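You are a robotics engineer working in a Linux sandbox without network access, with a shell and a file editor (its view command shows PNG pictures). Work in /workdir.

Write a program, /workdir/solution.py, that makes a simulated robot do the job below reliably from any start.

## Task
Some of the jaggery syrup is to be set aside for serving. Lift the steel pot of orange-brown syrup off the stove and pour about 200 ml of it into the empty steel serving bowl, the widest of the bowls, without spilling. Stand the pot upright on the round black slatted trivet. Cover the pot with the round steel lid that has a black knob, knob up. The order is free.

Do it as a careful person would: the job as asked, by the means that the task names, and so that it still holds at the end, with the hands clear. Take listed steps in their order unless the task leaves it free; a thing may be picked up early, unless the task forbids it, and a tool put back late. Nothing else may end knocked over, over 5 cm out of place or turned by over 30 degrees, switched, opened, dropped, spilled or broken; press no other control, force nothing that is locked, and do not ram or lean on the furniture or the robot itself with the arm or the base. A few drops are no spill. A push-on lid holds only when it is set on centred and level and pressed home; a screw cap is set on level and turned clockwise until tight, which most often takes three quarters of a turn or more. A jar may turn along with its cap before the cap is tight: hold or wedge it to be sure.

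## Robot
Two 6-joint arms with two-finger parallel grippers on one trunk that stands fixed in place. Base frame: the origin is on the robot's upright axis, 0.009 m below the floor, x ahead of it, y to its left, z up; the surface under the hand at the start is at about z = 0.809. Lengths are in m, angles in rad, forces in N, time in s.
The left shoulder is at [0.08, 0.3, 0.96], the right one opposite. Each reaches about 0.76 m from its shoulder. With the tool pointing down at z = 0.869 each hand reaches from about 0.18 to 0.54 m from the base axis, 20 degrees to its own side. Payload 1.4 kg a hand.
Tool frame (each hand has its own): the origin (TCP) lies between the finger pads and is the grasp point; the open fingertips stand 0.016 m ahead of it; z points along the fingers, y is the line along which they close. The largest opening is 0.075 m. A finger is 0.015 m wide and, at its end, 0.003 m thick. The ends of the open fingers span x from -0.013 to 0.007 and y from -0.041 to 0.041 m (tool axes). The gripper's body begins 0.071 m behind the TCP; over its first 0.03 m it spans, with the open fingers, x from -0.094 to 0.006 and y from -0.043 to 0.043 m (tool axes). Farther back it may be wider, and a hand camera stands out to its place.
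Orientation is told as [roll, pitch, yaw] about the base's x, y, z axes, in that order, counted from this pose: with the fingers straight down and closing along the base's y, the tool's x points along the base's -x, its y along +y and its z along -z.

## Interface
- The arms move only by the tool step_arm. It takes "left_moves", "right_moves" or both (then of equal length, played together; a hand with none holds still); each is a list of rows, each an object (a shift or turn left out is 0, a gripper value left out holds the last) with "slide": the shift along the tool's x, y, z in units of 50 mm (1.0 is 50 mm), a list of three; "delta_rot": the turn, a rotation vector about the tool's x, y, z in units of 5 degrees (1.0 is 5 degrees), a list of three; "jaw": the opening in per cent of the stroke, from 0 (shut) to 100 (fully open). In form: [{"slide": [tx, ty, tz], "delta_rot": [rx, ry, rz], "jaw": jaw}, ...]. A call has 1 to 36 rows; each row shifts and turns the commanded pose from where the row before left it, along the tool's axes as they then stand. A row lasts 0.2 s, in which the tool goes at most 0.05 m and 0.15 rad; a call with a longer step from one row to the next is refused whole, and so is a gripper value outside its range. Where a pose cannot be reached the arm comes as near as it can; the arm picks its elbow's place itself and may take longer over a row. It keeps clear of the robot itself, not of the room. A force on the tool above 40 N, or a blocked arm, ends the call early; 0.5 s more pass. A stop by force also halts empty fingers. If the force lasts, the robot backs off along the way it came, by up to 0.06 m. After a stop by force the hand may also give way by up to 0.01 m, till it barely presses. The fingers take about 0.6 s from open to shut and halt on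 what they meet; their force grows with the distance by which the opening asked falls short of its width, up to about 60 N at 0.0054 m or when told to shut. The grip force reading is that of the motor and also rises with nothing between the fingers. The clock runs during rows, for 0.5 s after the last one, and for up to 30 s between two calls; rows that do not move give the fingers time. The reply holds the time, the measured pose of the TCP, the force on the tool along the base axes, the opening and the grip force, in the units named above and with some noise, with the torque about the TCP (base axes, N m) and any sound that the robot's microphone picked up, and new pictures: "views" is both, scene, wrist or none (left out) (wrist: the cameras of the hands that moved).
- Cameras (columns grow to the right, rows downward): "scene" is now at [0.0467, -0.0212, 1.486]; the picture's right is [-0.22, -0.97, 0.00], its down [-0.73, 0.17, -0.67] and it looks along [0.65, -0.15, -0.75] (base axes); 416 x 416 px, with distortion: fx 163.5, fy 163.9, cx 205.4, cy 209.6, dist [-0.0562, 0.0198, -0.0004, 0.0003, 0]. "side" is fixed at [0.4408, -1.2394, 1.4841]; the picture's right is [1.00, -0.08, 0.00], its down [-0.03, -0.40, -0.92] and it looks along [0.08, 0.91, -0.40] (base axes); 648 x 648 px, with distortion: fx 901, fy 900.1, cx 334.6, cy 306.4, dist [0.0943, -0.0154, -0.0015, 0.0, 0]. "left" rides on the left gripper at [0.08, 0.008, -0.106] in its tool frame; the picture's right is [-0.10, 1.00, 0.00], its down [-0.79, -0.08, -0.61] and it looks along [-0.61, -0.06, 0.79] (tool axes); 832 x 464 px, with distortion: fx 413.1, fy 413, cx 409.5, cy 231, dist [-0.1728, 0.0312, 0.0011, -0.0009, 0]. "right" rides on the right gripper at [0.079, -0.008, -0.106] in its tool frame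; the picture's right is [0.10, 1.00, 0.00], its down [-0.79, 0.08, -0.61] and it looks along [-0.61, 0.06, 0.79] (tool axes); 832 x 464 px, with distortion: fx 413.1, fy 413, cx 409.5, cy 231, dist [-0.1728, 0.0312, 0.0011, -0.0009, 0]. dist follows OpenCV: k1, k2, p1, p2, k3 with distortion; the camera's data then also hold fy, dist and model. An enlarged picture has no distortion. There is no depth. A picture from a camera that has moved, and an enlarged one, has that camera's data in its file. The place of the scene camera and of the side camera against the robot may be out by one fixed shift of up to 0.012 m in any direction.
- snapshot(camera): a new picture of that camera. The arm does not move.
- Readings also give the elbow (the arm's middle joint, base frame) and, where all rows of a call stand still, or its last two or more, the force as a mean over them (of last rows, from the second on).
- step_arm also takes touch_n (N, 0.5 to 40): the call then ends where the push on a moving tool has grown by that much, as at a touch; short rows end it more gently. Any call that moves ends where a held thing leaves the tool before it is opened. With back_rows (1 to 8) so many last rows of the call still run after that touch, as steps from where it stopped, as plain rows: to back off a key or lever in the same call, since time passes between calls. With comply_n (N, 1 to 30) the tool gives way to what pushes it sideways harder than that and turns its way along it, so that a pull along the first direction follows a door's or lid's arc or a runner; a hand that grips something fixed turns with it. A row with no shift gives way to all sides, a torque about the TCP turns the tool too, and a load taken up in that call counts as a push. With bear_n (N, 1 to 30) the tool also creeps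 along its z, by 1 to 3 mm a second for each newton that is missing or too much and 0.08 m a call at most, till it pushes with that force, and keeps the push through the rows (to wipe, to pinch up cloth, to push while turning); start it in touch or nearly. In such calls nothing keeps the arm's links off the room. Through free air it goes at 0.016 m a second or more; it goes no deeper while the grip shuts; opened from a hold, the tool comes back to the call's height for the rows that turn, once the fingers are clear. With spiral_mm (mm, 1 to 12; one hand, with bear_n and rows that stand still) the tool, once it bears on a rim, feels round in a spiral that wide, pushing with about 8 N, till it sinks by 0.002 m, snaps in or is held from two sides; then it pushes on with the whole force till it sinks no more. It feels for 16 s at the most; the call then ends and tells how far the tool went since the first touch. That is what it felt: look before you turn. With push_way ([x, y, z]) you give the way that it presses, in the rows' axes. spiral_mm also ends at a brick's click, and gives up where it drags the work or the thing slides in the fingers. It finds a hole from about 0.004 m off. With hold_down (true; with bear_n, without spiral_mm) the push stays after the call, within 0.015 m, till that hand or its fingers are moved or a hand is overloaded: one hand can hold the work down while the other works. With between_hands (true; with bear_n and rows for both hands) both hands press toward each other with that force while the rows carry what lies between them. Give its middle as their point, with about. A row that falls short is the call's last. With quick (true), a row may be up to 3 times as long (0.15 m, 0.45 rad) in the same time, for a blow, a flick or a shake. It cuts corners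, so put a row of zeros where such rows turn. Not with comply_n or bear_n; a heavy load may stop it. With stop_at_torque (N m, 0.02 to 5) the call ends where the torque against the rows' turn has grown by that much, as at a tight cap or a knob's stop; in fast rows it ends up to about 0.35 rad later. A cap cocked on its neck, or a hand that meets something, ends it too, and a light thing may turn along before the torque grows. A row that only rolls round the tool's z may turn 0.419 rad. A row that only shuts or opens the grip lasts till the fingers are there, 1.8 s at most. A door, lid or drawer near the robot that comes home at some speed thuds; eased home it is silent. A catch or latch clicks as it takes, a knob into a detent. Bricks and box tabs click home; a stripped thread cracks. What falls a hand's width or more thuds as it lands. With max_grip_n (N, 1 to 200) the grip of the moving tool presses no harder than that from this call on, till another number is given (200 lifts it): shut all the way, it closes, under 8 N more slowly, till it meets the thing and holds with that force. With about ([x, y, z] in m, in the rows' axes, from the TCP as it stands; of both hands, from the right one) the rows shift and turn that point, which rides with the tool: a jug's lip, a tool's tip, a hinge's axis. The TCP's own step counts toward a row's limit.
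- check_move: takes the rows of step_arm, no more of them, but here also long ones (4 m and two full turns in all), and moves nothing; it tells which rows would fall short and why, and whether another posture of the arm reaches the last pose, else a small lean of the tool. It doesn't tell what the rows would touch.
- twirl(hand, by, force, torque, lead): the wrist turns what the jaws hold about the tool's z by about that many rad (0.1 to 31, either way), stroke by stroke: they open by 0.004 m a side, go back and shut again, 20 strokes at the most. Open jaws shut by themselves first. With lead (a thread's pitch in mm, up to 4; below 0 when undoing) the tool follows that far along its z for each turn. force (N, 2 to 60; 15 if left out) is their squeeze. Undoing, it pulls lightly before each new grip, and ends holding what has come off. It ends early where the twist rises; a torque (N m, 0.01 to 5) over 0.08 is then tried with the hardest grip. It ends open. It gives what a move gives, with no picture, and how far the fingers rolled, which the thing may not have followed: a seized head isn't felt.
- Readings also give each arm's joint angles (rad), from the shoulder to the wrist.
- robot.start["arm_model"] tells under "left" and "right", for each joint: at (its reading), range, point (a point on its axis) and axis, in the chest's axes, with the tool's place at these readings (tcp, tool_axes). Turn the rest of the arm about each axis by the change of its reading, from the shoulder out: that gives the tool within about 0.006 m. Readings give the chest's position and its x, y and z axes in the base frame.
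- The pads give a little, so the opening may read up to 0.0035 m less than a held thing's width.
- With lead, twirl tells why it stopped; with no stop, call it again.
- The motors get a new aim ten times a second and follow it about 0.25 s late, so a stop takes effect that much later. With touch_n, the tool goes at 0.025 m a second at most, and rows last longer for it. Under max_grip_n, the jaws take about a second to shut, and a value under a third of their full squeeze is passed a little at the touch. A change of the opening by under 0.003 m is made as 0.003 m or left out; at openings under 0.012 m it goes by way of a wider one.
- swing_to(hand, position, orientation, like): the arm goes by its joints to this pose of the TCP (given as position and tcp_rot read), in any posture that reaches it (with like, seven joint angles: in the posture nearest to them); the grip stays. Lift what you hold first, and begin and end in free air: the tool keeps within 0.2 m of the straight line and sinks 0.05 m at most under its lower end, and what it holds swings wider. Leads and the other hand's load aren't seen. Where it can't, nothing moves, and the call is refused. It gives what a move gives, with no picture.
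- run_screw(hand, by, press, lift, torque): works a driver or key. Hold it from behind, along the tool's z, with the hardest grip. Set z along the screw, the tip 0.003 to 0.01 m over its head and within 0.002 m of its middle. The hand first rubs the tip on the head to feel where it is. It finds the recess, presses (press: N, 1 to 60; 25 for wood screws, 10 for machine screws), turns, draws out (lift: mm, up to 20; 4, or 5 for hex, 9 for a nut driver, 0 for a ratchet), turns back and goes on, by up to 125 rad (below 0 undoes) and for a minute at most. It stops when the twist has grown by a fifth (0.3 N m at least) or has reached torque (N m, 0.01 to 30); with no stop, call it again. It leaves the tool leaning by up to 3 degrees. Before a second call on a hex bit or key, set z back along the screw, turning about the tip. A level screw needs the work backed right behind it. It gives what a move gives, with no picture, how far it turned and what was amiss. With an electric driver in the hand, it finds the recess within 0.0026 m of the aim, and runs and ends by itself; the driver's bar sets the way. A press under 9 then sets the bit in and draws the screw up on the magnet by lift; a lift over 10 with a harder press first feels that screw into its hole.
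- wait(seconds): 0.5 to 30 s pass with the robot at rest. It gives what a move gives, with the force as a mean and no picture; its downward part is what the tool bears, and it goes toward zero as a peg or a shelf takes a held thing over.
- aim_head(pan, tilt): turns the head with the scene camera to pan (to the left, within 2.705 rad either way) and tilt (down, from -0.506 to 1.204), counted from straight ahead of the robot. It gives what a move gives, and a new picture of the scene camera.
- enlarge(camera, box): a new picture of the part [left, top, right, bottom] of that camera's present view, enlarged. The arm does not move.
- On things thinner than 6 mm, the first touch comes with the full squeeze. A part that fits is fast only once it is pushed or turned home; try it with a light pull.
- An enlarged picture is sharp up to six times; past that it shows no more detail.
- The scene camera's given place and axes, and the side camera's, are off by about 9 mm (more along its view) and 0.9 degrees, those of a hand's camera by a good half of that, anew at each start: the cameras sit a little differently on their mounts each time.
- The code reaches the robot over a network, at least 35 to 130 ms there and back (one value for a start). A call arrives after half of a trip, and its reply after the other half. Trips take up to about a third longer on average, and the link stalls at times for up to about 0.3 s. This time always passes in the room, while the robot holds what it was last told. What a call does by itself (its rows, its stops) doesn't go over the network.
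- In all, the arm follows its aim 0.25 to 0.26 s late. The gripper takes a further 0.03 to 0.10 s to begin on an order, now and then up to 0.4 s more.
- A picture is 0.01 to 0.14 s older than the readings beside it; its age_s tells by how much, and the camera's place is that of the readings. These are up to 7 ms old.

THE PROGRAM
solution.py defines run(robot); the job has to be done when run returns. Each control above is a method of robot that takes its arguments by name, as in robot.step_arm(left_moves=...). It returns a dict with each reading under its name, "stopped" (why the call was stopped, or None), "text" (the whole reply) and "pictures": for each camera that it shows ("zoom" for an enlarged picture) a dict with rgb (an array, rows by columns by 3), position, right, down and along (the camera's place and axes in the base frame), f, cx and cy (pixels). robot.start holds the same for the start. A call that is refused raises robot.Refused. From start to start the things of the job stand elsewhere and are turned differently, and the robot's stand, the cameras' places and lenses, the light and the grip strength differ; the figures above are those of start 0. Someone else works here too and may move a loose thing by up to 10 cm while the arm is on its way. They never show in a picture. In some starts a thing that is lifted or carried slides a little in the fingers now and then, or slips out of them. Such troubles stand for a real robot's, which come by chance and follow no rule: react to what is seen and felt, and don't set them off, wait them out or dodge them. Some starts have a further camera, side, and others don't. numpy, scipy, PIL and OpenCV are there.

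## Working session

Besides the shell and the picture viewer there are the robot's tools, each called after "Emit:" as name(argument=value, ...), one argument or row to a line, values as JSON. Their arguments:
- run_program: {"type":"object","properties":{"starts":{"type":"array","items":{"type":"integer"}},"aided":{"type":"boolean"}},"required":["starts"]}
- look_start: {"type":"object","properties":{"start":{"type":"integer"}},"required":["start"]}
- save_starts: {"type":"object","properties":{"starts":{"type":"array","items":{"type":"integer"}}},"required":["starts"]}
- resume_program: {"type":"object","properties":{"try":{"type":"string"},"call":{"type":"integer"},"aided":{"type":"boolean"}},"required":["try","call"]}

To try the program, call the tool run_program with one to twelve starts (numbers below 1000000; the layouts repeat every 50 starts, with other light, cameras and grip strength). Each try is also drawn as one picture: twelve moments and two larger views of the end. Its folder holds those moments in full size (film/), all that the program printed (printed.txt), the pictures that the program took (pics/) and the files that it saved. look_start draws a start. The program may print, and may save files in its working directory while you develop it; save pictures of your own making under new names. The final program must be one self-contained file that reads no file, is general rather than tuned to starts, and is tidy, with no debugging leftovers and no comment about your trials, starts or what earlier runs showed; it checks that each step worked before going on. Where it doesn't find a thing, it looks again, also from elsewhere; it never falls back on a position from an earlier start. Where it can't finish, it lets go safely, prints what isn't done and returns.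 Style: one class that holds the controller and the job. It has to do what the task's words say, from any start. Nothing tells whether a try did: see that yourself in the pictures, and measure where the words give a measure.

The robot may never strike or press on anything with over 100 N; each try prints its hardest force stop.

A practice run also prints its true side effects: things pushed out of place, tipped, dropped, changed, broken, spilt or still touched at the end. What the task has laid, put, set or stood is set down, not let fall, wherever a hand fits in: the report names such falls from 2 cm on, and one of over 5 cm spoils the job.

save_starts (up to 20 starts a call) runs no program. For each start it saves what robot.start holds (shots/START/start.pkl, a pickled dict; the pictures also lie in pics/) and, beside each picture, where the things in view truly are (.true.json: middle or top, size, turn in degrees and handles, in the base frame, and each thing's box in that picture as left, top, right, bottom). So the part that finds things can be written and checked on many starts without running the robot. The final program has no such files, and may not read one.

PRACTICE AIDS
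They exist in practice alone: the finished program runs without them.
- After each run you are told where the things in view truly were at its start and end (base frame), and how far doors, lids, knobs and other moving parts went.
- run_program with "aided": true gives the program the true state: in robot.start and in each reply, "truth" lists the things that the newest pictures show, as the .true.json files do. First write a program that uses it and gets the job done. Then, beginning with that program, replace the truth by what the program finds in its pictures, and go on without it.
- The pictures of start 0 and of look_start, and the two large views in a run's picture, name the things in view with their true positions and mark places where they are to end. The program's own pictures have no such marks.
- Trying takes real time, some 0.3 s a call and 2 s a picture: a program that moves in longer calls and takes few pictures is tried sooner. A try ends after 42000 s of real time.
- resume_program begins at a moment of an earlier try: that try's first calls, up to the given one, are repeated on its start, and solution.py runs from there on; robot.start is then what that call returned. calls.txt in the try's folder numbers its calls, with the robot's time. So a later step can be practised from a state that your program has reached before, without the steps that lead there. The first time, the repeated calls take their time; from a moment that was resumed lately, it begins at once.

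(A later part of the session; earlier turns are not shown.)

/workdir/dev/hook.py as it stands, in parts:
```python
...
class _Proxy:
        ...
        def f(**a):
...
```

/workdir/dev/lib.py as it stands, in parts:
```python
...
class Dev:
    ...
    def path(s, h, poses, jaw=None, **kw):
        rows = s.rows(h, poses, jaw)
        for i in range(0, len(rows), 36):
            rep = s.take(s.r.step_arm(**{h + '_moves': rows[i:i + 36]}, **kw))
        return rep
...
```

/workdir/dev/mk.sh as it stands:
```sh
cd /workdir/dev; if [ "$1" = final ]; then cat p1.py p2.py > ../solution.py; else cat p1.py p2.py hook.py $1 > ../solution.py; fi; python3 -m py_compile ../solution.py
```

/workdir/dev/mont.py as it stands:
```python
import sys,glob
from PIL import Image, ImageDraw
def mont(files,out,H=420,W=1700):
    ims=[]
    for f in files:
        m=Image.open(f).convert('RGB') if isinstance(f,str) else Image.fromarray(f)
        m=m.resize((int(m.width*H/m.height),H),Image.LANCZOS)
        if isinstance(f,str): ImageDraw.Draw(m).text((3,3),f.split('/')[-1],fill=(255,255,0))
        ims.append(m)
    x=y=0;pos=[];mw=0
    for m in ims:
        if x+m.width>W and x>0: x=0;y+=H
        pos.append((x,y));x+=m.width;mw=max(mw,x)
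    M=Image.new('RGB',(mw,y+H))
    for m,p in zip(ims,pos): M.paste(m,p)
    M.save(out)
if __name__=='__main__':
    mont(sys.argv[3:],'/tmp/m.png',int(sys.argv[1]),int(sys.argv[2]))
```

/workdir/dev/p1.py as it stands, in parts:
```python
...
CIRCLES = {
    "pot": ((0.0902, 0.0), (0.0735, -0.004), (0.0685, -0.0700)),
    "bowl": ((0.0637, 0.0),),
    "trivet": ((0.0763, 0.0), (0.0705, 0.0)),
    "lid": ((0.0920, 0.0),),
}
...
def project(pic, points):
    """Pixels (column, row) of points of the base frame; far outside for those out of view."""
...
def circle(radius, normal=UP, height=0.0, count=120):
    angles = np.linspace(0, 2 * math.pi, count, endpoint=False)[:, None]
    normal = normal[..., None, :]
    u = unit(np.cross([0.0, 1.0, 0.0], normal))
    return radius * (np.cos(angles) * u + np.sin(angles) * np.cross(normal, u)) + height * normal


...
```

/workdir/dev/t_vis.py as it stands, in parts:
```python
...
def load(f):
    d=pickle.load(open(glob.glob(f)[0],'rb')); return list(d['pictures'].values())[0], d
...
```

View /workdir/runs/008_start0/film.png

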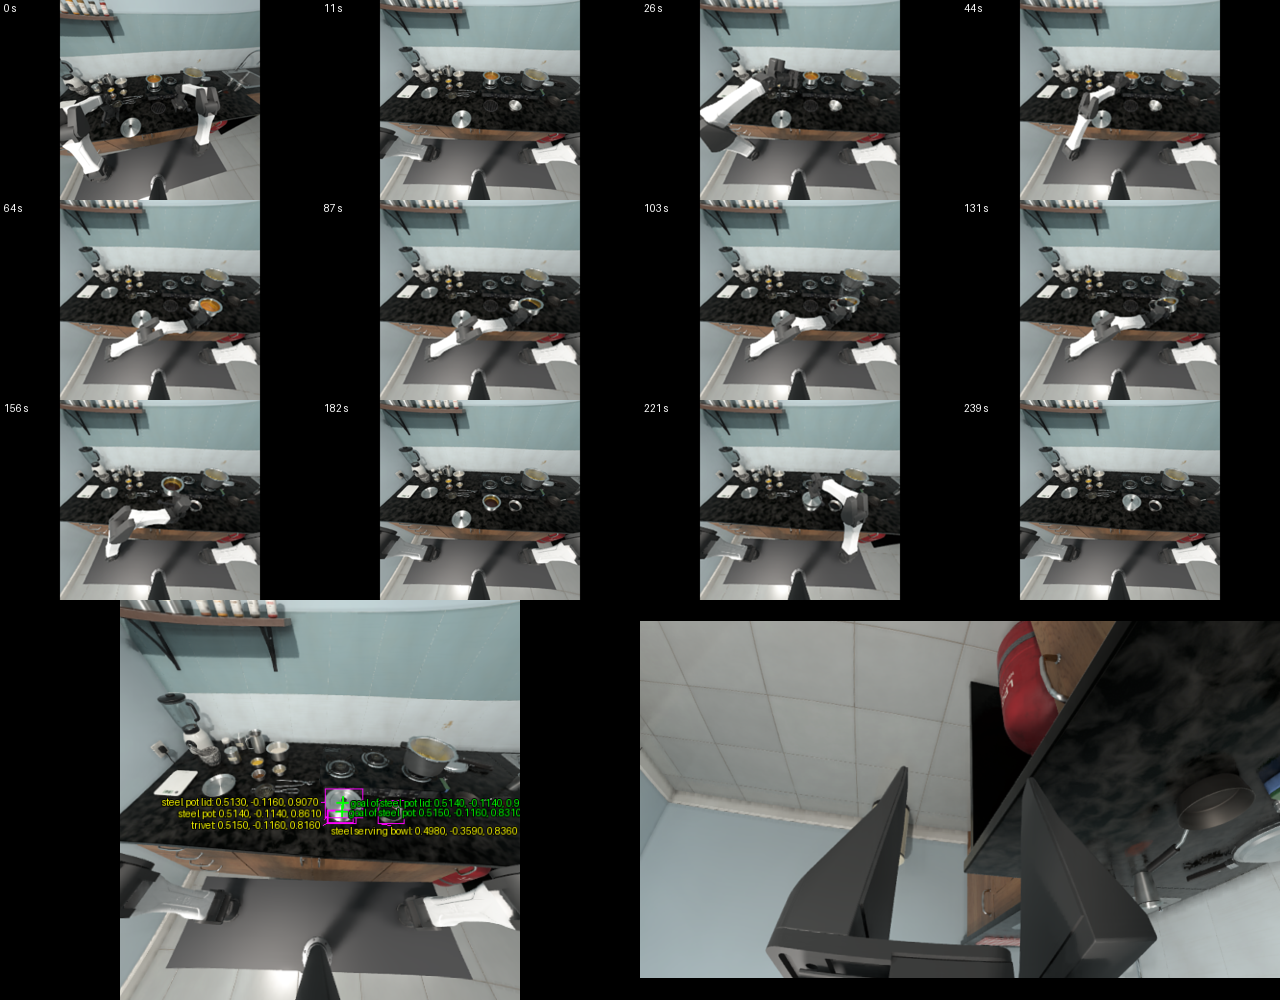

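```bash
cd /workdir; sed 's/  */ /g; s/\. /  /g;s/\.\]/]/g; s/  */ /g' runs/008_start0/log.txt | cut -c1-230
```

```text
>> survey # 0 []
>> park # 0 []
 #1 mv l t2.0 to [0.398 0.299 1 ] room -2 err [-1 0 -1] dq [-0 0.1 0.1 0.2 0 -0.1] s [ 0 1 -1 1 0 0] W 0.0 F [-4.5, 0.2, -2.7] gap 0.0749
>> park # 2 []
 #3 mv r t5.8 to [ 0.397 -0.299 1 ] room -3 err [-2 0 1] dq [ 0.1 -0.3 0.3 0.3 0 0.1] s [ 0 1 -1 1 0 0] W 0.0 F [-7.3, -0.1, -4.4] gap 0.0749
 #6 fit bowl [ 0.5139 -0.3673 0.8499] d [ 20 -17 -30] n [-0.5 -0.1] lean 0.5 seen 0.99 TRUE [0.498, -0.359, 0.836] tilt 0 yaw -116.0 [0.809, 0.863]
 #8 fit lid [0.3878 0.1649 0.8029] d [ 8 5 -27] n [-0.6 -0.2] lean 0.6 seen 1.00 TRUE [0.359, 0.172, 0.822] tilt 0 yaw 180.0 [0.809, 0.836]
 #10 fit trivet [ 0.5377 -0.1256 0.8116] d [ 20 -10 -28] n [-0.1 -0.3] lean 0.3 seen 0.93 TRUE [0.515, -0.116, 0.816] tilt 0 yaw 2.0 [0.809, 0.824]
 #12 fit pot [ 0.7811 -0.1317 1.0173] d [-7 2 3] n [-0.5 -0.1] lean 0.5 seen 0.86 TRUE [0.76, -0.116, 0.991] tilt 0 yaw -92.0 [0.954, 1.028]
>> pour # 12 []
>> take_pot # 12 []
 #14 fit pot [ 0.7768 -0.1329 1.0112] d [-5 1 0] n [0 0] lean 0.1 seen 0.86 TRUE [0.76, -0.116, 0.991] tilt 0 yaw -92.0 [0.954, 1.028]
 #16 mv l t26.1 to [0.471 0.052 1.15 ] room 56 err [-0 -1 3] dq [-0 0.1 -0.5 0.1 -0.5 0.3] s [ 1 1 -1 -1 -1 1] W 0.0 F [2.6, 0.3, 3.0] gap 0.0749
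 cam offset [-0.0017 -0.0059 0.0003]
 #18 mv l t30.6 to [0.674 0.006 1.074] room 20 err [-1 2 2] dq [-0 -0.4 0.6 -0.5 0.2 -0.1] s [-1 1 -1 -1 -1 -1] W 0.0 F [-10.6, 4.5, -0.3] gap 0.0749
 #19 fit pot [ 0.7593 -0.1161 1.0378] d [-17 17 27] n [-4.2 -2.8] lean 5.0 seen 0.63 TRUE [0.76, -0.116, 0.991] tilt 0 yaw -92.0 [0.954, 1.028]
 #21 mv l t34.3 to [ 0.662 -0.039 1.043] room 17 err [ 0 1 -1] dq [ 0 -0 -0 0.3 0.2 0.3] s [ 1 1 1 -1 1 -1] W 0.0 F [-2.2, 2.0, 1.4] gap 0.038
 #22 mv l t37.5 to [ 0.692 -0.064 1.036] room 17 err [-0 1 -1] dq [-0.1 -0.2 0.6 -0.2 -0.2 -0.3] s [ 1 1 -1 1 1 -1] W 0.0 F [-6.1, 3.9, 1.9] gap 0.038
>> grasp # 22 ['pot', -0.6981317007977318]
>> lift # 23 [0.055]
 #24 mv l t41.5 to [ 0.693 -0.063 1.048] room 17 err [1 1 3] dq [ 0 0.1 0.2 -1.3 0.4 -0.5] s [ 1 -1 -1 1 1 -1] W 8.5 F [-8.3, 4.9, -12.8] gap 0.0029
 #25 mv l t44.1 to [ 0.687 -0.058 1.08 ] room 17 err [ 2 -0 -15] dq [-0.1 1 0.7 -0.7 -0 -0.6] s [-1 -1 -1 1 -1 1] W 8.4 F [3.1, -1.7, -11.3] gap 0.0029
 #26 mv l t46.1 to [ 0.674 -0.047 1.095] room 17 err [ 0 -1 -2] dq [ 0.1 0.2 -0 -0.3 0.1 -0 ] s [-1 -1 1 0 -1 1] W 8.4 F [8.6, -6.0, -7.0] gap 0.0029
 #27 fit pot [ 0.7555 -0.127 1.0535] d [ -2 -9 -11] n [ 1.8 -2.4] lean 3.0 seen 0.75 TRUE [0.738, -0.108, 1.034] tilt 3 yaw -95.0 [0.99, 1.077]
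 #28 mv l t48.1 to [ 0.676 -0.037 1.102] room 18 err [-0 -1 -2] dq [ 0 0 0.1 0.1 -0.2 -0.1] s [-1 -1 1 -1 -1 1] W 8.5 F [0.6, 0.0, -7.7] gap 0.0029
 #29 fit pot [ 0.7582 -0.1172 1.0651] d [1 1 1] n [ 0.3 -0.1] lean 0.3 seen 0.78 TRUE [0.742, -0.1, 1.046] tilt 0 yaw -95.0 [1.008, 1.083]
 #30 fit bowl [ 0.5079 -0.3691 0.8467] d [-0 -0 0] n [-0 0] lean 0.0 seen 0.99 TRUE [0.498, -0.359, 0.836] tilt 0 yaw -116.0 [0.809, 0.863]
>> carry_pot_over # 30 [np.float64(-0.9424777960769379)]
 #31 mv l t51.4 to [0.561 0.059 1.096] room 18 err [0 1 1] dq [-0 -0 0.2 -0.5 0.2 -0.1] s [-1 -1 1 -1 -1 -1] W 8.2 F [6.4, -4.2, -7.9] gap 0.0029
 #32 mv l t58.2 to [ 0.358 -0.336 1.096] room 20 err [ -1 -2 -10] dq [-0 0.3 0.7 0.2 -0.7 0.2] s [ 1 1 -1 1 1 1] W 8.7 F [-3.3, 10.8, -9.5] gap 0.0029
 #33 fit pot [ 0.4145 -0.4212 1.0455] d [-9 10 -4] n [-1.1 -1.9] lean 2.2 seen 0.90 TRUE [0.404, -0.411, 1.024] tilt 2 yaw -109.0 [0.983, 1.066]
 #34 mv l t61.1 to [ 0.367 -0.346 1.018] room 27 err [-1 -1 -0] dq [ 0.2 0.4 -0.5 -0.2 0.3 -0.1] s [-1 1 1 -1 -1 1] W 8.6 F [-0.7, 0.4, -5.1] gap 0.0029
 #35 fit pot [ 0.4217 -0.431 0.9793] d [-3 -1 -0] n [4 2.9] lean 4.9 seen 0.92 TRUE [0.408, -0.424, 0.958] tilt 5 yaw -109.0 [0.911, 1.006]
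 #36 mv l t63.8 to [ 0.371 -0.344 1 ] room 34 err [ 1 -0 -0] dq [-0.1 0.1 0 -0.3 -0.2 0.4] s [-1 1 1 -1 -1 1] W 8.5 F [-2.9, 3.8, -7.1] gap 0.0029
 #38 fit bowl [ 0.508 -0.3691 0.8467] d [0 0 0] n [-0 0] lean 0.0 seen 0.67 TRUE [0.498, -0.359, 0.836] tilt 0 yaw -116.0 [0.809, 0.863]
 #38 fit pot [ 0.4271 -0.4277 0.9624] d [-0 0 1] n [10.1 7.1] lean 12.4 seen 0.56 TRUE [0.41, -0.423, 0.942] tilt 12 yaw -108.0 [0.878, 1.005]
 #38 SYRUP None tilt 12.0 t 65.3 W 8.54
 #39 mv l t67.1 to [ 0.372 -0.344 1.001] room 36 err [ 1 -0 -1] dq [-0.1 0.1 0.2 -0.4 -0.3 0.1] s [-1 -1 1 -1 -1 1] W 8.4 F [2.4, -7.5, -10.8] gap 0.0029
 #41 fit bowl [ 0.508 -0.369 0.8467] d [ 0 0 -0] n [-0 0] lean 0.0 seen 0.70 TRUE [0.498, -0.359, 0.836] tilt 0 yaw -116.0 [0.809, 0.863]
 #41 fit pot [ 0.4268 -0.4274 0.9617] d [-1 0 -1] n [11.5 8.1] lean 14.1 seen 0.55 TRUE [0.41, -0.424, 0.941] tilt 14 yaw -108.0 [0.874, 1.007]
 #41 SYRUP None tilt 14.0 t 68.7 W 8.39
 #42 mv l t70.6 to [ 0.374 -0.344 1.003] room 38 err [-1 -0 -1] dq [ 0.1 0.1 -0.4 0.9 0.1 0.1] s [-1 -1 -1 1 -1 1] W 8.7 F [-0.7, 0.2, -11.8] gap 0.0029
 #44 fit bowl [ 0.508 -0.369 0.8467] d [-0 -0 -0] n [-0 0] lean 0.0 seen 0.69 TRUE [0.498, -0.359, 0.836] tilt 0 yaw -116.0 [0.809, 0.863]
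 #44 fit pot [ 0.428 -0.4278 0.9625] d [ 0 -0 -1] n [13.1 8.8] lean 15.9 seen 0.56 TRUE [0.409, -0.425, 0.942] tilt 16 yaw -107.0 [0.872, 1.013]
 #44 SYRUP None tilt 16.0 t 72.2 W 8.65
 #45 mv l t74.2 to [ 0.374 -0.343 1.006] room 40 err [1 1 4] dq [-0.1 -0.4 0.3 -0.5 0.1 0.2] s [-1 -1 1 -1 -1 1] W 8.5 F [2.5, -11.3, -9.1] gap 0.0029
 #47 fit bowl [ 0.508 -0.3691 0.8467] d [-0 -0 0] n [-0 0] lean 0.0 seen 0.69 TRUE [0.498, -0.359, 0.836] tilt 0 yaw -116.0 [0.809, 0.863]
 #47 fit pot [ 0.4286 -0.4257 0.9742] d [-1 -0 2] n [14.5 10.5] lean 18.1 seen 0.52 TRUE [0.411, -0.424, 0.953] tilt 19 yaw -107.0 [0.878, 1.027]
 #47 SYRUP None tilt 18.0 t 75.8 W 8.47
 #48 mv l t77.7 to [ 0.376 -0.343 1.004] room 41 err [-0 -0 1] dq [-0 -0.1 0.2 -0.4 -0.1 -0.1] s [-1 1 1 -1 -1 1] W 8.3 F [-2.2, 7.8, -6.0] gap 0.0029
 #50 fit bowl [ 0.5083 -0.3691 0.8467] d [ 0 -0 0] n [-0 0] lean 0.0 seen 0.67 TRUE [0.498, -0.359, 0.836] tilt 0 yaw -116.0 [0.809, 0.863]
 #50 fit pot [ 0.4318 -0.4253 0.9707] d [2 1 1] n [15.8 12.5] lean 20.4 seen 0.54 TRUE [0.412, -0.425, 0.951] tilt 21 yaw -106.0 [0.873, 1.029]
 #50 SYRUP None tilt 20.0 t 79.2 W 8.31
 #51 mv l t81.0 to [ 0.375 -0.343 1.005] room 41 err [ 0 1 -6] dq [-0 0.3 0 0.6 0.1 0 ] s [-1 -1 -1 1 -1 1] W 8.6 F [-0.6, 0.7, -10.4] gap 0.0029
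 #53 fit bowl [ 0.5083 -0.3691 0.8467] d [-0 0 0] n [-0 0] lean 0.0 seen 0.66 TRUE [0.498, -0.359, 0.836] tilt 0 yaw -116.0 [0.809, 0.863]
 #53 fit pot [ 0.4311 -0.4246 0.9597] d [-0 0 -3] n [17.9 11.7] lean 21.6 seen 0.50 TRUE [0.41, -0.423, 0.941] tilt 22 yaw -105.0 [0.859, 1.022]
 #53 SYRUP None tilt 22.0 t 82.8 W 8.61
 #54 mv l t85.0 to [ 0.376 -0.342 1.009] room 40 err [-1 -0 3] dq [ 0 -0.2 -0.1 0.2 -0.2 0 ] s [-1 -1 -1 0 -1 1] W 8.5 F [2.1, -6.4, -10.7] gap 0.0029
 #56 fit bowl [ 0.5083 -0.3691 0.8467] d [0 0 0] n [-0 0] lean 0.0 seen 0.65 TRUE [0.498, -0.359, 0.836] tilt 0 yaw -116.0 [0.809, 0.863]
 #56 fit pot [ 0.4304 -0.4254 0.9743] d [-1 -0 1] n [19.5 13.9] lean 24.3 seen 0.51 TRUE [0.408, -0.426, 0.955] tilt 24 yaw -105.0 [0.87, 1.041]
 #56 SYRUP None tilt 24.0 t 86.6 W 8.46
 #57 mv l t88.6 to [ 0.378 -0.341 1.01 ] room 41 err [-1 -0 1] dq [ 0.1 -0.1 0.2 -0.4 0.2 0 ] s [-1 -1 1 -1 -1 1] W 8.3 F [3.3, -10.4, -9.4] gap 0.0029
 #59 fit bowl [ 0.5083 -0.3691 0.8467] d [-0 -0 -0] n [0 0] lean 0.0 seen 0.62 TRUE [0.498, -0.359, 0.836] tilt 0 yaw -116.0 [0.809, 0.863]
 #59 fit pot [ 0.4322 -0.4242 0.9736] d [ 0 -0 -0] n [20.7 15.2] lean 26.1 seen 0.53 TRUE [0.409, -0.425, 0.956] tilt 26 yaw -105.0 [0.867, 1.044]
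 #59 SYRUP None tilt 26.0 t 90.2 W 8.33
 #60 mv l t92.1 to [ 0.379 -0.34 1.011] room 41 err [-1 0 -4] dq [0.1 0 0.1 0.7 0 0.3] s [-1 -1 1 1 -1 1] W 8.6 F [-1.7, 3.7, -9.1] gap 0.0029
 #62 fit bowl [ 0.5083 -0.3691 0.8467] d [-0 -0 0] n [-0 0] lean 0.0 seen 0.62 TRUE [0.498, -0.359, 0.836] tilt 0 yaw -116.0 [0.809, 0.863]
 #62 fit pot [ 0.4345 -0.4229 0.9681] d [ 2 -0 -0] n [23.2 15.5] lean 28.4 seen 0.53 TRUE [0.409, -0.424, 0.951] tilt 28 yaw -104.0 [0.859, 1.044]
 #62 SYRUP None tilt 28.0 t 93.7 W 8.65
 #63 mv l t95.7 to [ 0.378 -0.339 1.011] room 42 err [1 0 1] dq [-0.1 0.1 -0.2 -0.2 0 -0.1] s [-1 -1 1 -1 -1 1] W 8.5 F [2.4, -8.2, -10.4] gap 0.0029
 #65 fit bowl [ 0.5083 -0.3691 0.8467] d [0 0 0] n [-0 0] lean 0.0 seen 0.62 TRUE [0.498, -0.359, 0.836] tilt 0 yaw -116.0 [0.809, 0.863]
 #65 fit pot [ 0.4358 -0.4223 0.9745] d [-1 -0 -1] n [23.2 17.3] lean 29.6 seen 0.54 TRUE [0.41, -0.424, 0.959] tilt 30 yaw -103.0 [0.864, 1.053]
 #65 SYRUP None tilt 30.0 t 97.3 W 8.54
 #66 mv l t99.2 to [ 0.38 -0.338 1.013] room 43 err [-0 -1 3] dq [-0.1 -0.1 0 -0.4 -0.5 0.7] s [-1 -1 1 1 -1 1] W 8.3 F [3.5, -9.5, -9.2] gap 0.0029
 #68 fit bowl [ 0.5083 -0.3691 0.8467] d [-0 -0 -0] n [ 0 -0] lean 0.0 seen 0.55 TRUE [0.498, -0.359, 0.836] tilt 0 yaw -116.0 [0.809, 0.863]
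 #68 fit pot [ 0.448 -0.4111 0.9755] d [12 11 -3] n [26.2 15.2] lean 30.9 seen 0.30 TRUE [0.425, -0.41, 0.951] tilt 32 yaw -87.0 [0.853, 1.048]
 #68 SYRUP 56 tilt 32.0 t 100.8 W 8.35
 #69 mv l t102.5 to [ 0.382 -0.337 1.014] room 43 err [0 0 7] dq [-0 -0.4 -0 -0.4 0 0.3] s [-1 -1 1 1 -1 1] W 8.1 F [3.4, -9.7, -9.0] gap 0.0026
 #71 fit bowl [ 0.5083 -0.3691 0.8467] d [-0 0 -0] n [ 0 -0] lean 0.0 seen 0.51 TRUE [0.498, -0.359, 0.836] tilt 0 yaw -116.0 [0.809, 0.863]
 #71 fit pot [ 0.447 -0.414 0.9894] d [9 6 6] n [26.1 21.8] lean 35.2 seen 0.31 TRUE [0.426, -0.409, 0.957] tilt 33 yaw -86.0 [0.856, 1.057]
 #71 SYRUP 83 tilt 34.0 t 104.1 W 8.07
 #72 mv l t106.0 to [ 0.383 -0.336 1.015] room 43 err [-1 -1 4] dq [ 0.1 -0.1 -0.2 -0.3 0.3 0.3] s [-1 0 1 1 -1 1] W 7.8 F [0.0, -1.2, -7.6] gap 0.0026
 #74 fit bowl [ 0.5082 -0.3691 0.8467] d [-0 -0 0] n [-0 -0] lean 0.0 seen 0.51 TRUE [0.498, -0.359, 0.836] tilt 0 yaw -116.0 [0.809, 0.863]
 #74 fit pot [ 0.4489 -0.4118 0.9877] d [10 8 7] n [26.9 22.2] lean 36.1 seen 0.26 TRUE [0.426, -0.409, 0.956] tilt 35 yaw -85.0 [0.853, 1.059]
 #74 SYRUP 111 tilt 35.8 t 107.6 W 7.85
 #75 mv l t109.3 to [ 0.384 -0.335 1.015] room 44 err [2 1 7] dq [-0.1 -0.2 -0.2 -0.5 0.2 -0.2] s [-1 -1 1 1 -1 1] W 7.6 F [-0.5, 0.5, -9.5] gap 0.0026
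 #77 fit bowl [ 0.5082 -0.3691 0.8467] d [-0 0 -0] n [ 0 -0] lean 0.0 seen 0.48 TRUE [0.498, -0.359, 0.836] tilt 0 yaw -116.0 [0.809, 0.863]
 #77 fit pot [ 0.4529 -0.4054 0.9833] d [11 12 -1] n [29.1 18.3] lean 35.4 seen 0.30 TRUE [0.429, -0.408, 0.958] tilt 36 yaw -85.0 [0.854, 1.063]
 #77 SYRUP 136 tilt 37.1 t 110.9 W 7.55
 #78 mv l t112.8 to [ 0.384 -0.334 1.015] room 44 err [ 0 -1 5] dq [ 0.1 0 -0.3 -0.6 0.3 -0.2] s [-1 0 1 1 -1 1] W 7.2 F [-2.7, 6.2, -5.7] gap 0.0026
 #80 fit bowl [ 0.5081 -0.3691 0.8467] d [-0 0 -0] n [ 0 -0] lean 0.0 seen 0.48 TRUE [0.498, -0.359, 0.836] tilt 0 yaw -116.0 [0.809, 0.863]
 #80 fit pot [ 0.4516 -0.4135 0.9874] d [10 5 4] n [30.1 22.9] lean 39.4 seen 0.24 TRUE [0.429, -0.408, 0.958] tilt 37 yaw -84.0 [0.853, 1.064]
 #80 SYRUP 152 tilt 37.9 t 114.4 W 7.17
 #81 mv l t116.2 to [ 0.385 -0.334 1.015] room 44 err [ 1 -0 5] dq [-0 -0 -0.3 -0.6 0.2 -0 ] s [-1 0 1 1 -1 1] W 6.8 F [2.0, -5.9, -7.3] gap 0.0026
 #83 fit bowl [ 0.5082 -0.3691 0.8467] d [ 0 0 -0] n [ 0 -0] lean 0.0 seen 0.47 TRUE [0.498, -0.359, 0.836] tilt 0 yaw -116.0 [0.809, 0.863]
 #83 fit pot [ 0.4532 -0.4005 0.978 ] d [11 17 -5] n [29.7 22 ] lean 38.4 seen 0.38 TRUE [0.429, -0.408, 0.958] tilt 37 yaw -84.0 [0.852, 1.064]
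 #83 SYRUP 172 tilt 38.4 t 117.7 W 6.8
 #84 mv l t119.5 to [ 0.385 -0.334 1.015] room 44 err [ 1 -0 4] dq [ 0 0.1 -0.4 -0.3 0.3 -0.1] s [-1 -1 1 1 -1 1] W 6.6 F [3.6, -9.4, -7.1] gap 0.0026
 #86 fit bowl [ 0.5082 -0.3691 0.8467] d [-0 -0 0] n [-0 -0] lean 0.0 seen 0.47 TRUE [0.498, -0.359, 0.836] tilt 0 yaw -116.0 [0.809, 0.863]
 #86 fit pot [ 0.4546 -0.4036 0.9798] d [12 14 -2] n [30.7 19.7] lean 37.8 seen 0.36 TRUE [0.429, -0.408, 0.956] tilt 37 yaw -84.0 [0.85, 1.063]
 #86 SYRUP 172 tilt 38.7 t 121.0 W 6.56
 #87 mv l t122.8 to [ 0.385 -0.334 1.015] room 44 err [-0 -1 2] dq [ 0 -0 0 -0.4 -0.1 -0.1] s [-1 -1 1 1 -1 1] W 6.4 F [3.1, -8.6, -6.3] gap 0.0026
 #89 fit bowl [ 0.5082 -0.3691 0.8467] d [0 0 0] n [-0 -0] lean 0.0 seen 0.49 TRUE [0.498, -0.359, 0.836] tilt 0 yaw -116.0 [0.809, 0.863]
 #89 fit pot [ 0.452 -0.4115 0.983 ] d [11 6 4] n [30.6 23 ] lean 39.9 seen 0.28 TRUE [0.428, -0.408, 0.954] tilt 38 yaw -84.0 [0.847, 1.06]
 #89 SYRUP 174 tilt 39.0 t 124.4 W 6.4
 #90 mv l t126.0 to [ 0.386 -0.334 1.015] room 44 err [0 0 1] dq [-0 -0.1 0.1 -0.3 -0.1 0 ] s [-1 -1 1 1 0 1] W 6.3 F [6.7, -17.0, -7.7] gap 0.0026
 #92 fit bowl [ 0.5082 -0.3691 0.8467] d [ 0 -0 0] n [-0 -0] lean 0.0 seen 0.48 TRUE [0.498, -0.359, 0.836] tilt 0 yaw -116.0 [0.809, 0.863]
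 #92 fit pot [ 0.4523 -0.4099 0.9827] d [10 7 5] n [30.5 23.1] lean 39.9 seen 0.25 TRUE [0.429, -0.407, 0.952] tilt 38 yaw -84.0 [0.845, 1.06]
 #92 SYRUP 184 tilt 39.3 t 127.6 W 6.28
 #93 mv l t129.2 to [ 0.386 -0.334 1.015] room 44 err [ 0 0 -0] dq [-0.1 0 0.1 -0.1 -0.2 0.2] s [-1 -1 0 1 0 1] W 6.2 F [1.0, -2.1, -8.3] gap 0.0026
 #95 fit bowl [ 0.5082 -0.3691 0.8467] d [ 0 -0 0] n [-0 0] lean 0.0 seen 0.47 TRUE [0.498, -0.359, 0.836] tilt 0 yaw -116.0 [0.809, 0.863]
 #95 fit pot [ 0.452 -0.4121 0.9809] d [9 5 5] n [31 23.7] lean 40.8 seen 0.18 TRUE [0.429, -0.407, 0.951] tilt 38 yaw -84.0 [0.843, 1.059]
 #95 SYRUP 188 tilt 39.6 t 130.8 W 6.24
 #96 mv l t132.3 to [ 0.386 -0.333 1.015] room 44 err [ 0 -0 -0] dq [ 0 0.1 -0.1 -0 0.2 -0.1] s [-1 -1 0 1 1 1] W 6.2 F [1.6, -4.6, -8.4] gap 0.0026
 #98 fit bowl [ 0.5082 -0.3691 0.8467] d [-0 -0 0] n [-0 0] lean 0.0 seen 0.47 TRUE [0.498, -0.359, 0.836] tilt 0 yaw -116.0 [0.809, 0.863]
 #98 fit pot [ 0.452 -0.4123 0.9794] d [9 4 3] n [31.5 22.9] lean 40.6 seen 0.16 TRUE [0.429, -0.407, 0.951] tilt 38 yaw -84.0 [0.843, 1.059]
 #98 SYRUP 195 tilt 39.9 t 133.9 W 6.24
 #99 mv l t135.4 to [ 0.386 -0.333 1.015] room 45 err [-0 -1 -0] dq [-0 0.1 -0.1 0 -0.4 0.1] s [-1 -1 1 1 -1 1] W 6.3 F [-0.4, -1.0, -7.4] gap 0.0026
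 #101 fit bowl [ 0.5082 -0.3691 0.8467] d [0 0 0] n [-0 -0] lean 0.0 seen 0.49 TRUE [0.498, -0.359, 0.836] tilt 0 yaw -116.0 [0.809, 0.863]
 #101 fit pot [ 0.4525 -0.4109 0.9813] d [11 7 5] n [31.1 22.7] lean 40.2 seen 0.19 TRUE [0.427, -0.408, 0.952] tilt 39 yaw -84.0 [0.843, 1.06]
 #101 SYRUP 197 tilt 40.2 t 137.0 W 6.25
 #102 mv l t138.5 to [ 0.387 -0.333 1.015] room 45 err [-1 0 -1] dq [ 0 -0.1 0.2 0.1 -0.1 -0.1] s [-1 -1 1 1 1 1] W 6.3 F [2.9, -9.5, -7.4] gap 0.0026
 #104 fit bowl [ 0.5082 -0.3691 0.8467] d [ 0 -0 0] n [-0 0] lean 0.0 seen 0.48 TRUE [0.498, -0.359, 0.836] tilt 0 yaw -116.0 [0.809, 0.863]
 #104 fit pot [ 0.453 -0.4107 0.9788] d [11 6 3] n [32 22.4] lean 40.8 seen 0.19 TRUE [0.428, -0.407, 0.951] tilt 39 yaw -84.0 [0.842, 1.059]
 #104 SYRUP 198 tilt 40.5 t 140.1 W 6.32
 #105 mv l t142.6 to [ 0.376 -0.34 1.01 ] room 42 err [1 0 7] dq [-0 -0.1 -0.4 -0.7 0.3 0.2] s [ 1 1 -1 -1 1 -1] W 6.1 F [-3.1, 10.6, -5.9] gap 0.0026
 #107 SYRUP 209 tilt 40.5 t 146.1 W 6.07
 #108 mv l t148.8 to [ 0.37 -0.345 1.007] room 22 err [-1 -1 -0] dq [ 0.1 0.2 -0.3 0.1 -0 -0.6] s [ 1 1 -1 -1 1 -1] W 5.3 F [-2.3, 9.3, -4.6] gap 0.0026
>> stand_pot # 108 []
>> carry_pot_over # 108 [np.float64(-0.17453292519943295)]
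 #109 mv l t151.1 to [ 0.369 -0.346 1.1 ] room 19 err [ 1 0 -9] dq [-0.1 0 1.1 -0.3 -0.3 -0.1] s [ 1 0 -1 1 0 1] W 5.5 F [-3.4, 12.2, -9.7] gap 0.0026
 #110 mv l t156.2 to [ 0.44 -0.1 1.1 ] room 21 err [-0 0 6] dq [ 0.1 -0.3 -0.3 -0.7 0.2 0.3] s [-1 -1 1 -1 1 1] W 5.7 F [3.1, -6.2, -6.0] gap 0.0026
 #111 fit pot [ 0.5442 -0.1097 1.0847] d [13 17 16] n [-3.8 0.2] lean 3.8 seen 0.94 TRUE [0.529, -0.098, 1.064] tilt 4 yaw -48.0 [1.018, 1.109]
 #112 mv l t158.5 to [ 0.427 -0.117 1.088] room 20 err [0 0 2] dq [-0 -0.1 -0.2 -0 0 -0.3] s [ 1 1 -1 1 1 1] W 5.5 F [-4.4, 12.9, -8.0] gap 0.0026
 #113 fit pot [ 0.5334 -0.1233 1.0648] d [2 4 2] n [-0.4 0 ] lean 0.4 seen 0.94 TRUE [0.517, -0.111, 1.044] tilt 0 yaw -48.0 [1.006, 1.082]
 #114 mv l t161.6 to [ 0.426 -0.121 0.977] room 19 err [ 1 -2 2] dq [ 0 0.3 -0.7 -0.3 0.1 0 ] s [ 1 1 1 -1 1 1] W 5.3 F [-0.5, 0.3, -3.1] gap 0.0026
 #115 fit pot [ 0.5335 -0.1269 0.9535] d [ 1 2 -0] n [-0.2 0.4] lean 0.4 seen 0.89 TRUE [0.518, -0.115, 0.932] tilt 0 yaw -48.0 [0.894, 0.97]
 #116 fit trivet [ 0.5317 -0.1276 0.8076] d [ 0 -0 -0] n [0 0] lean 0.0 seen 0.34 TRUE [0.515, -0.116, 0.816] tilt 0 yaw 2.0 [0.809, 0.824]
 #117 mv l t164.0 to [ 0.425 -0.124 0.933] room 19 err [-0 1 0] dq [-0 -0.4 0.2 0.6 -0.1 0.3] s [ 1 1 1 -1 1 1] W 5.6 F [0.0, 0.7, -4.1] gap 0.0026
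 #118 fit pot [ 0.5318 -0.126 0.9063] d [ 1 1 -0] n [ 0.3 -0.1] lean 0.3 seen 0.88 TRUE [0.515, -0.114, 0.885] tilt 0 yaw -48.0 [0.847, 0.922]
 #119 fit trivet [ 0.5287 -0.1269 0.8076] d [-3 1 -0] n [-0 0] lean 0.0 seen 0.40 TRUE [0.515, -0.116, 0.816] tilt 0 yaw 2.0 [0.809, 0.824]
>> set_down # 119 []
 #120 mv l t167.7 to [ 0.421 -0.124 0.91 ] room 19 err [0 0 0] dq [-0 -0.1 -0 0.1 -0.1 0.2] s [ 1 1 1 -1 1 -1] W 5.6 F [-0.5, -0.2, -4.1] gap 0.0026
 #121 mv l t171.1 to [ 0.421 -0.124 0.904] room 19 err [-0 -1 3] dq [ 0.1 -0.2 -0.1 -0 0.1 -0.8] s [ 1 1 0 -1 1 -1] W 0.0 F [-1.3, 2.1, 3.2] gap 0.0026
>> withdraw # 121 ['pot']
 #124 mv l t176.3 to [ 0.353 -0.113 0.916] room 11 err [ 0 1 -2] dq [-0 0.3 -0.2 1 0.2 -0.8] s [ 1 -1 1 1 1 1] W 0.0 F [1.4, -0.8, -3.7] gap 0.0377
>> park # 124 []
 #125 mv l t178.3 to [ 0.324 -0.107 1 ] room 8 err [ 0 -1 1] dq [-0 -0.1 0.2 -0.6 -0.3 -0.8] s [ 1 -1 -1 1 1 1] W 0.0 F [1.3, -0.8, -2.9] gap 0.0377
 #128 fit pot [ 0.5298 -0.126 0.8828] d [-0 -4 1] n [ 0.1 -0 ] lean 0.1 seen 0.89 TRUE [0.514, -0.114, 0.861] tilt 0 yaw -48.0 [0.824, 0.898]
>> cover_pot # 128 []
 #130 fit lid [0.3816 0.1629 0.7995] d [-4 -3 1] n [-0.1 -0.1] lean 0.2 seen 1.00 TRUE [0.359, 0.172, 0.822] tilt 0 yaw 180.0 [0.809, 0.836]
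 #132 mv r t193.3 to [0.334 0.094 1.15 ] room 56 err [-1 -0 1] dq [-0 -0.1 -0.2 0.2 -0.2 0.5] s [ 1 1 -1 -1 -1 1] W 0.0 F [-0.8, -2.7, -0.4] gap 0.0749
 cam offset [-0.0004 -0.0053 0.0059]
 #134 mv r t197.2 to [0.368 0.143 0.893] room 42 err [-2 -0 1] dq [ 0.3 -0.4 0.6 -0 0.2 -0.4] s [ 1 1 -1 1 1 -1] W 0.0 F [-5.7, -8.6, -1.8] gap 0.0749
 #135 fit lid [0.3554 0.1837 0.8253] d [-26 21 26] n [-0.1 -3 ] lean 3.0 seen 0.72 TRUE [0.359, 0.172, 0.822] tilt 0 yaw 180.0 [0.809, 0.836]
 #136 mv r t199.4 to [0.353 0.177 0.871] room 48 err [4 1 3] dq [-0.2 -0.1 0 -0.7 0.2 -0.5] s [ 1 1 -1 -1 1 1] W 0.0 F [-2.7, -4.9, 1.1] gap 0.0749
 #137 mv r t200.6 to [0.353 0.177 0.871] room 48 err [-0 1 1] dq [ 0.1 0.3 -0.7 0.4 0 0 ] s [ 1 1 -1 1 -1 1] W 0.0 F [-0.4, -1.6, -0.2] gap 0.0749
 #139 mv r t204.6 to [0.353 0.177 0.841] room 53 err [ 0 -0 0] dq [-0.1 0 -0.1 0.2 -0.1 0.2] s [ 0 1 1 -1 1 0] W 0.0 F [-0.3, 0.4, 2.3] gap 0.053
>> grasp # 139 ['lid', 0.9637066496728169]
>> lift # 140 [np.float64(0.13332331286344123)]
 #141 mv r t209.0 to [0.352 0.175 0.846] room 52 err [-2 -2 -5] dq [ 0 0.5 -0.1 0.5 -0.1 -0 ] s [ 0 -1 -1 1 1 0] W 1.2 F [-2.2, -3.0, -3.0] gap 0.0247
 #142 mv r t211.8 to [0.347 0.169 0.878] room 48 err [ -2 -3 -12] dq [ 0 1.3 0 0.3 -0.1 -0.1] s [ 1 -1 -1 1 1 1] W 1.8 F [-0.4, 0.3, -4.9] gap 0.0247
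 #143 mv r t214.6 to [0.337 0.155 0.971] room 30 err [-0 0 4] dq [ 0 -0.4 -0.1 0.1 -0 0.2] s [ 1 -1 -1 1 1 1] W 1.7 F [-3.8, -5.2, -5.3] gap 0.0247
 #144 fit lid [0.3684 0.1445 0.9358] d [ 1 2 -1] n [-0.2 -0.6] lean 0.7 seen 0.67 TRUE [0.346, 0.153, 0.959] tilt 0 yaw 180.0 [0.944, 0.973]
 #145 mv r t218.8 to [ 0.497 -0.113 0.967] room 39 err [1 0 2] dq [-0 -0.5 0.4 -0.6 -0.1 -0 ] s [-1 -1 1 -1 -1 -1] W 1.7 F [5.6, 2.4, 0.2] gap 0.0247
 #146 fit lid [ 0.5193 -0.1252 0.9333] d [-11 0 3] n [-0.9 -0.8] lean 1.2 seen 0.67 TRUE [0.502, -0.113, 0.957] tilt 1 yaw 145.0 [0.942, 0.973]
 #147 mv r t220.6 to [ 0.508 -0.113 0.964] room 38 err [-2 0 -4] dq [ 0.1 0 0.6 -0.1 0 0.3] s [-1 1 -1 1 0 -1] W 1.8 F [-6.2, -1.6, -3.4] gap 0.0247
 #148 fit lid [ 0.5272 -0.1257 0.9257] d [-0 0 1] n [ 0.5 -0.2] lean 0.5 seen 0.70 TRUE [0.511, -0.114, 0.949] tilt 1 yaw 145.0 [0.934, 0.964]
 #149 mv r t222.4 to [ 0.508 -0.114 0.938] room 44 err [ 1 -0 2] dq [-0 0.2 -0.9 0.7 0.3 0.2] s [-1 1 1 -1 1 -1] W 1.8 F [0.5, -0.4, -0.1] gap 0.0247
 #150 mv r t223.6 to [ 0.508 -0.114 0.938] room 44 err [-0 -1 -2] dq [-0.1 -0.1 0.5 -0.5 -0.2 0 ] s [-1 -1 1 -1 -1 -1] W 1.8 F [5.6, 2.3, -1.0] gap 0.0247
 #151 fit lid [ 0.5296 -0.1272 0.9002] d [-0 -0 -1] n [ 0.3 -0.1] lean 0.3 seen 0.74 TRUE [0.513, -0.115, 0.924] tilt 0 yaw 145.0 [0.909, 0.938]
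>> set_down # 151 []
 #152 mv r t226.4 to [ 0.508 -0.113 0.922] room 48 err [-1 1 2] dq [ 0.1 -0.2 0 0.1 -0.1 -0 ] s [ 1 1 1 -1 1 0] W 1.8 F [-0.1, -0.9, 0.5] gap 0.0247
 #153 mv r t229.8 to [ 0.508 -0.113 0.916] room 49 err [-1 -0 3] dq [-0 -0.3 -0.2 0.4 -0.1 -0.3] s [ 0 1 1 -1 1 0] W 0.0 F [-0.1, -0.4, 3.2] gap 0.0247
>> withdraw # 153 ['lid']
 #156 mv r t234.3 to [ 0.474 -0.127 0.978] room 39 err [-2 -1 -4] dq [-0 0.4 0.1 0.5 -0.1 -0.1] s [ 0 -1 -1 1 0 0] W 0.0 F [-0.2, 0.1, -2.8] gap 0.0525
>> park # 156 []
 #157 mv r t235.7 to [ 0.457 -0.134 1 ] room 34 err [ 0 -0 0] dq [-0.1 -0.1 0.1 -0.2 -0 -0.1] s [ 0 -1 -1 1 0 0] W 0.0 F [1.6, 0.4, -3.8] gap 0.0525
 #160 fit lid [ 0.5294 -0.1275 0.8842] d [-1 0 -4] n [ 0.1 -0 ] lean 0.1 seen 0.91 TRUE [0.513, -0.116, 0.907] tilt 0 yaw 145.0 [0.894, 0.921]
Done: about 209 ml are in the bowl, and the covered pot is on the trivet.
model left [ 0 0.98 1.34 1.11 0.78 0.59 0.92 -0.01 -1.23 -0.25 -0.73 0.12 -2.18]
model right [ 0 0.86 1.69 0.96 0.46 0.45 0.39 -0.3 -0.5 -0.36 -0.03 -0.31 -0.8 ]
```

```bash
cd /workdir; cat > dev/show.py <<'EOF'
import sys,pickle,glob; sys.path[:0]=['/workdir/dev']
import numpy as np, cv2
from mont import mont
exec(open('/workdir/dev/p1.py').read())
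def draw(f):
    d=pickle.load(open(f,'rb')); im=np.ascontiguousarray(d['pic']['rgb']).copy()
    if 'r' in d:
        r=d['r']
        for u in project(d['pic'],r.centre+circle(CIRCLES[d['name']][0][0],r.normal,0,30)): cv2.circle(im,(int(round(u[0])),int(round(u[1]))),1,(0,255,0),-1)
    cv2.putText(im,f.split('runs/')[-1][:-4],(3,14),0,.45,(255,255,0),1); return im
if __name__=='__main__':
    mont([draw(f) for f in sys.argv[2:]],'/tmp/m.png',int(sys.argv[1]),1700)
EOF
python3 dev/show.py 416 runs/008_start0/f{035,041,065,068,104}_pot.pkl runs/008_start0/f{116,119}_trivet.pkl runs/008_start0/f151_lid.pkl runs/008_start2/f130_lid.pkl $(ls runs/008_start2/f0[78]*_pot.pkl | tail -2); grep -E "SYRUP|fit pot|fit lid" runs/008_start2/log.txt | sed 's/  */ /g' | cut -c1-150 | tail -32
```

```text
 #60 SYRUP None tilt 26.0 t 91.4 W 8.57
 #63 fit pot [ 0.3705 -0.2272 0.9742] d [-1. 1. 1.] n [17. 22.4] lean 28.8 seen 0.63 TRUE [0.371, -0.238, 0.959] tilt 29 yaw -106.0 [0.871, 1.047]
 #63 SYRUP None tilt 28.0 t 95.1 W 8.3
 #66 fit pot [ 0.3714 -0.2254 0.9737] d [-1. 1. 1.] n [17.9 23.9] lean 30.6 seen 0.64 TRUE [0.372, -0.238, 0.958] tilt 31 yaw -105.0 [0.868, 1.049]
 #66 SYRUP None tilt 30.0 t 98.6 W 8.09
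 #69 fit pot [ 0.3755 -0.2225 0.9738] d [-0. 0. 0.] n [18.7 25.1] lean 32.1 seen 0.69 TRUE [0.376, -0.236, 0.958] tilt 32 yaw -104.0 [0.866, 1.051]
 #69 SYRUP 68 tilt 32.0 t 102.1 W 7.86
 #72 fit pot [ 0.3752 -0.222 0.975 ] d [ 0. -0. 1.] n [19.9 26.3] lean 34.0 seen 0.66 TRUE [0.375, -0.236, 0.96] tilt 34 yaw -104.0 [0.865, 1.055]
 #72 SYRUP 103 tilt 34.0 t 105.7 W 7.82
 #75 fit pot [ 0.3757 -0.2228 0.9814] d [-0. 0. -0.] n [20.2 28.4] lean 36.0 seen 0.65 TRUE [0.375, -0.238, 0.967] tilt 36 yaw -104.0 [0.871, 1.064]
 #75 SYRUP 127 tilt 35.4 t 109.1 W 7.18
 #78 fit pot [ 0.376 -0.2218 0.9797] d [ 1. -0. 0.] n [21.2 29.2] lean 37.4 seen 0.67 TRUE [0.375, -0.237, 0.967] tilt 37 yaw -104.0 [0.868, 1.065]
 #78 SYRUP 157 tilt 36.4 t 112.8 W 6.76
 #81 fit pot [ 0.3766 -0.2208 0.9769] d [0. 0. 1.] n [21.3 28.9] lean 37.2 seen 0.68 TRUE [0.375, -0.236, 0.964] tilt 37 yaw -103.0 [0.865, 1.063]
 #81 SYRUP 172 tilt 36.7 t 116.3 W 6.49
 #84 fit pot [ 0.3777 -0.2189 0.9702] d [ 0. 0. -0.] n [21.8 28.2] lean 37.0 seen 0.70 TRUE [0.376, -0.234, 0.957] tilt 37 yaw -103.0 [0.858, 1.056]
 #84 SYRUP 183 tilt 37.0 t 119.7 W 6.54
 #87 fit pot [ 0.3776 -0.2187 0.9686] d [ 3. 1. -1.] n [22. 28.2] lean 37.1 seen 0.72 TRUE [0.376, -0.234, 0.955] tilt 37 yaw -103.0 [0.856, 1.055]
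 #87 SYRUP 188 tilt 37.3 t 122.8 W 6.81
 #90 fit pot [ 0.3784 -0.2189 0.977 ] d [0. 0. 0.] n [21.8 29.2] lean 37.8 seen 0.71 TRUE [0.377, -0.234, 0.964] tilt 38 yaw -103.0 [0.864, 1.064]
 #90 SYRUP 195 tilt 37.6 t 126.2 W 6.7
 #93 fit pot [ 0.3765 -0.22 0.977 ] d [ 0. -0. 1.] n [22. 29.3] lean 38.1 seen 0.67 TRUE [0.375, -0.236, 0.964] tilt 38 yaw -103.0 [0.864, 1.064]
 #93 SYRUP 198 tilt 37.9 t 129.4 W 6.53
 #96 SYRUP 193 tilt 37.9 t 135.5 W 6.39
 #100 fit pot [0.5274 0.0658 1.0604] d [-4. -3. 4.] n [-0.3 0.3] lean 0.4 seen 0.92 TRUE [0.539, 0.069, 1.04] tilt 0 yaw -64.0 [1.002, 1.078]
 #102 fit pot [0.5326 0.0711 0.9486] d [0. 1. 1.] n [ 0.2 -0.3] lean 0.4 seen 0.80 TRUE [0.544, 0.075, 0.928] tilt 0 yaw -64.0 [0.89, 0.966]
 #105 fit pot [0.5318 0.0731 0.901 ] d [ 1. 2. -0.] n [ 0.5 -0.5] lean 0.7 seen 0.85 TRUE [0.543, 0.077, 0.881] tilt 1 yaw -63.0 [0.842, 0.919]
 #115 fit pot [0.5341 0.068 0.8781] d [-2. -2. 1.] n [ 0.1 -0. ] lean 0.1 seen 0.89 TRUE [0.546, 0.072, 0.857] tilt 0 yaw -63.0 [0.82, 0.894]
 #117 fit lid [0.4682 0.2799 0.7941] d [-2. -0. 0.] n [-0.1 -0.1] lean 0.1 seen 1.00 TRUE [0.48, 0.284, 0.818] tilt 0 yaw -87.0 [0.805, 0.832]
 #121 fit lid [0.4276 0.3196 0.808 ] d [-41. 40. 14.] n [1.3 2.5] lean 2.8 seen 0.52 TRUE [0.428, 0.324, 0.818] tilt 0 yaw -89.0 [0.805, 0.832]
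 #129 fit lid [0.4518 0.2596 0.9221] d [ 10. -21. -8.] n [-1.1 -0.8] lean 1.3 seen 0.17 TRUE [0.4, 0.323, 0.953] tilt 0 yaw -89.0 [0.939, 0.968]
 #130 fit lid [0.4644 0.2325 0.9427] d [ 22. -48. 13.] n [-0.4 -1. ] lean 1.1 seen 0.21 TRUE [0.4, 0.323, 0.953] tilt 0 yaw -89.0 [0.939, 0.968]
```

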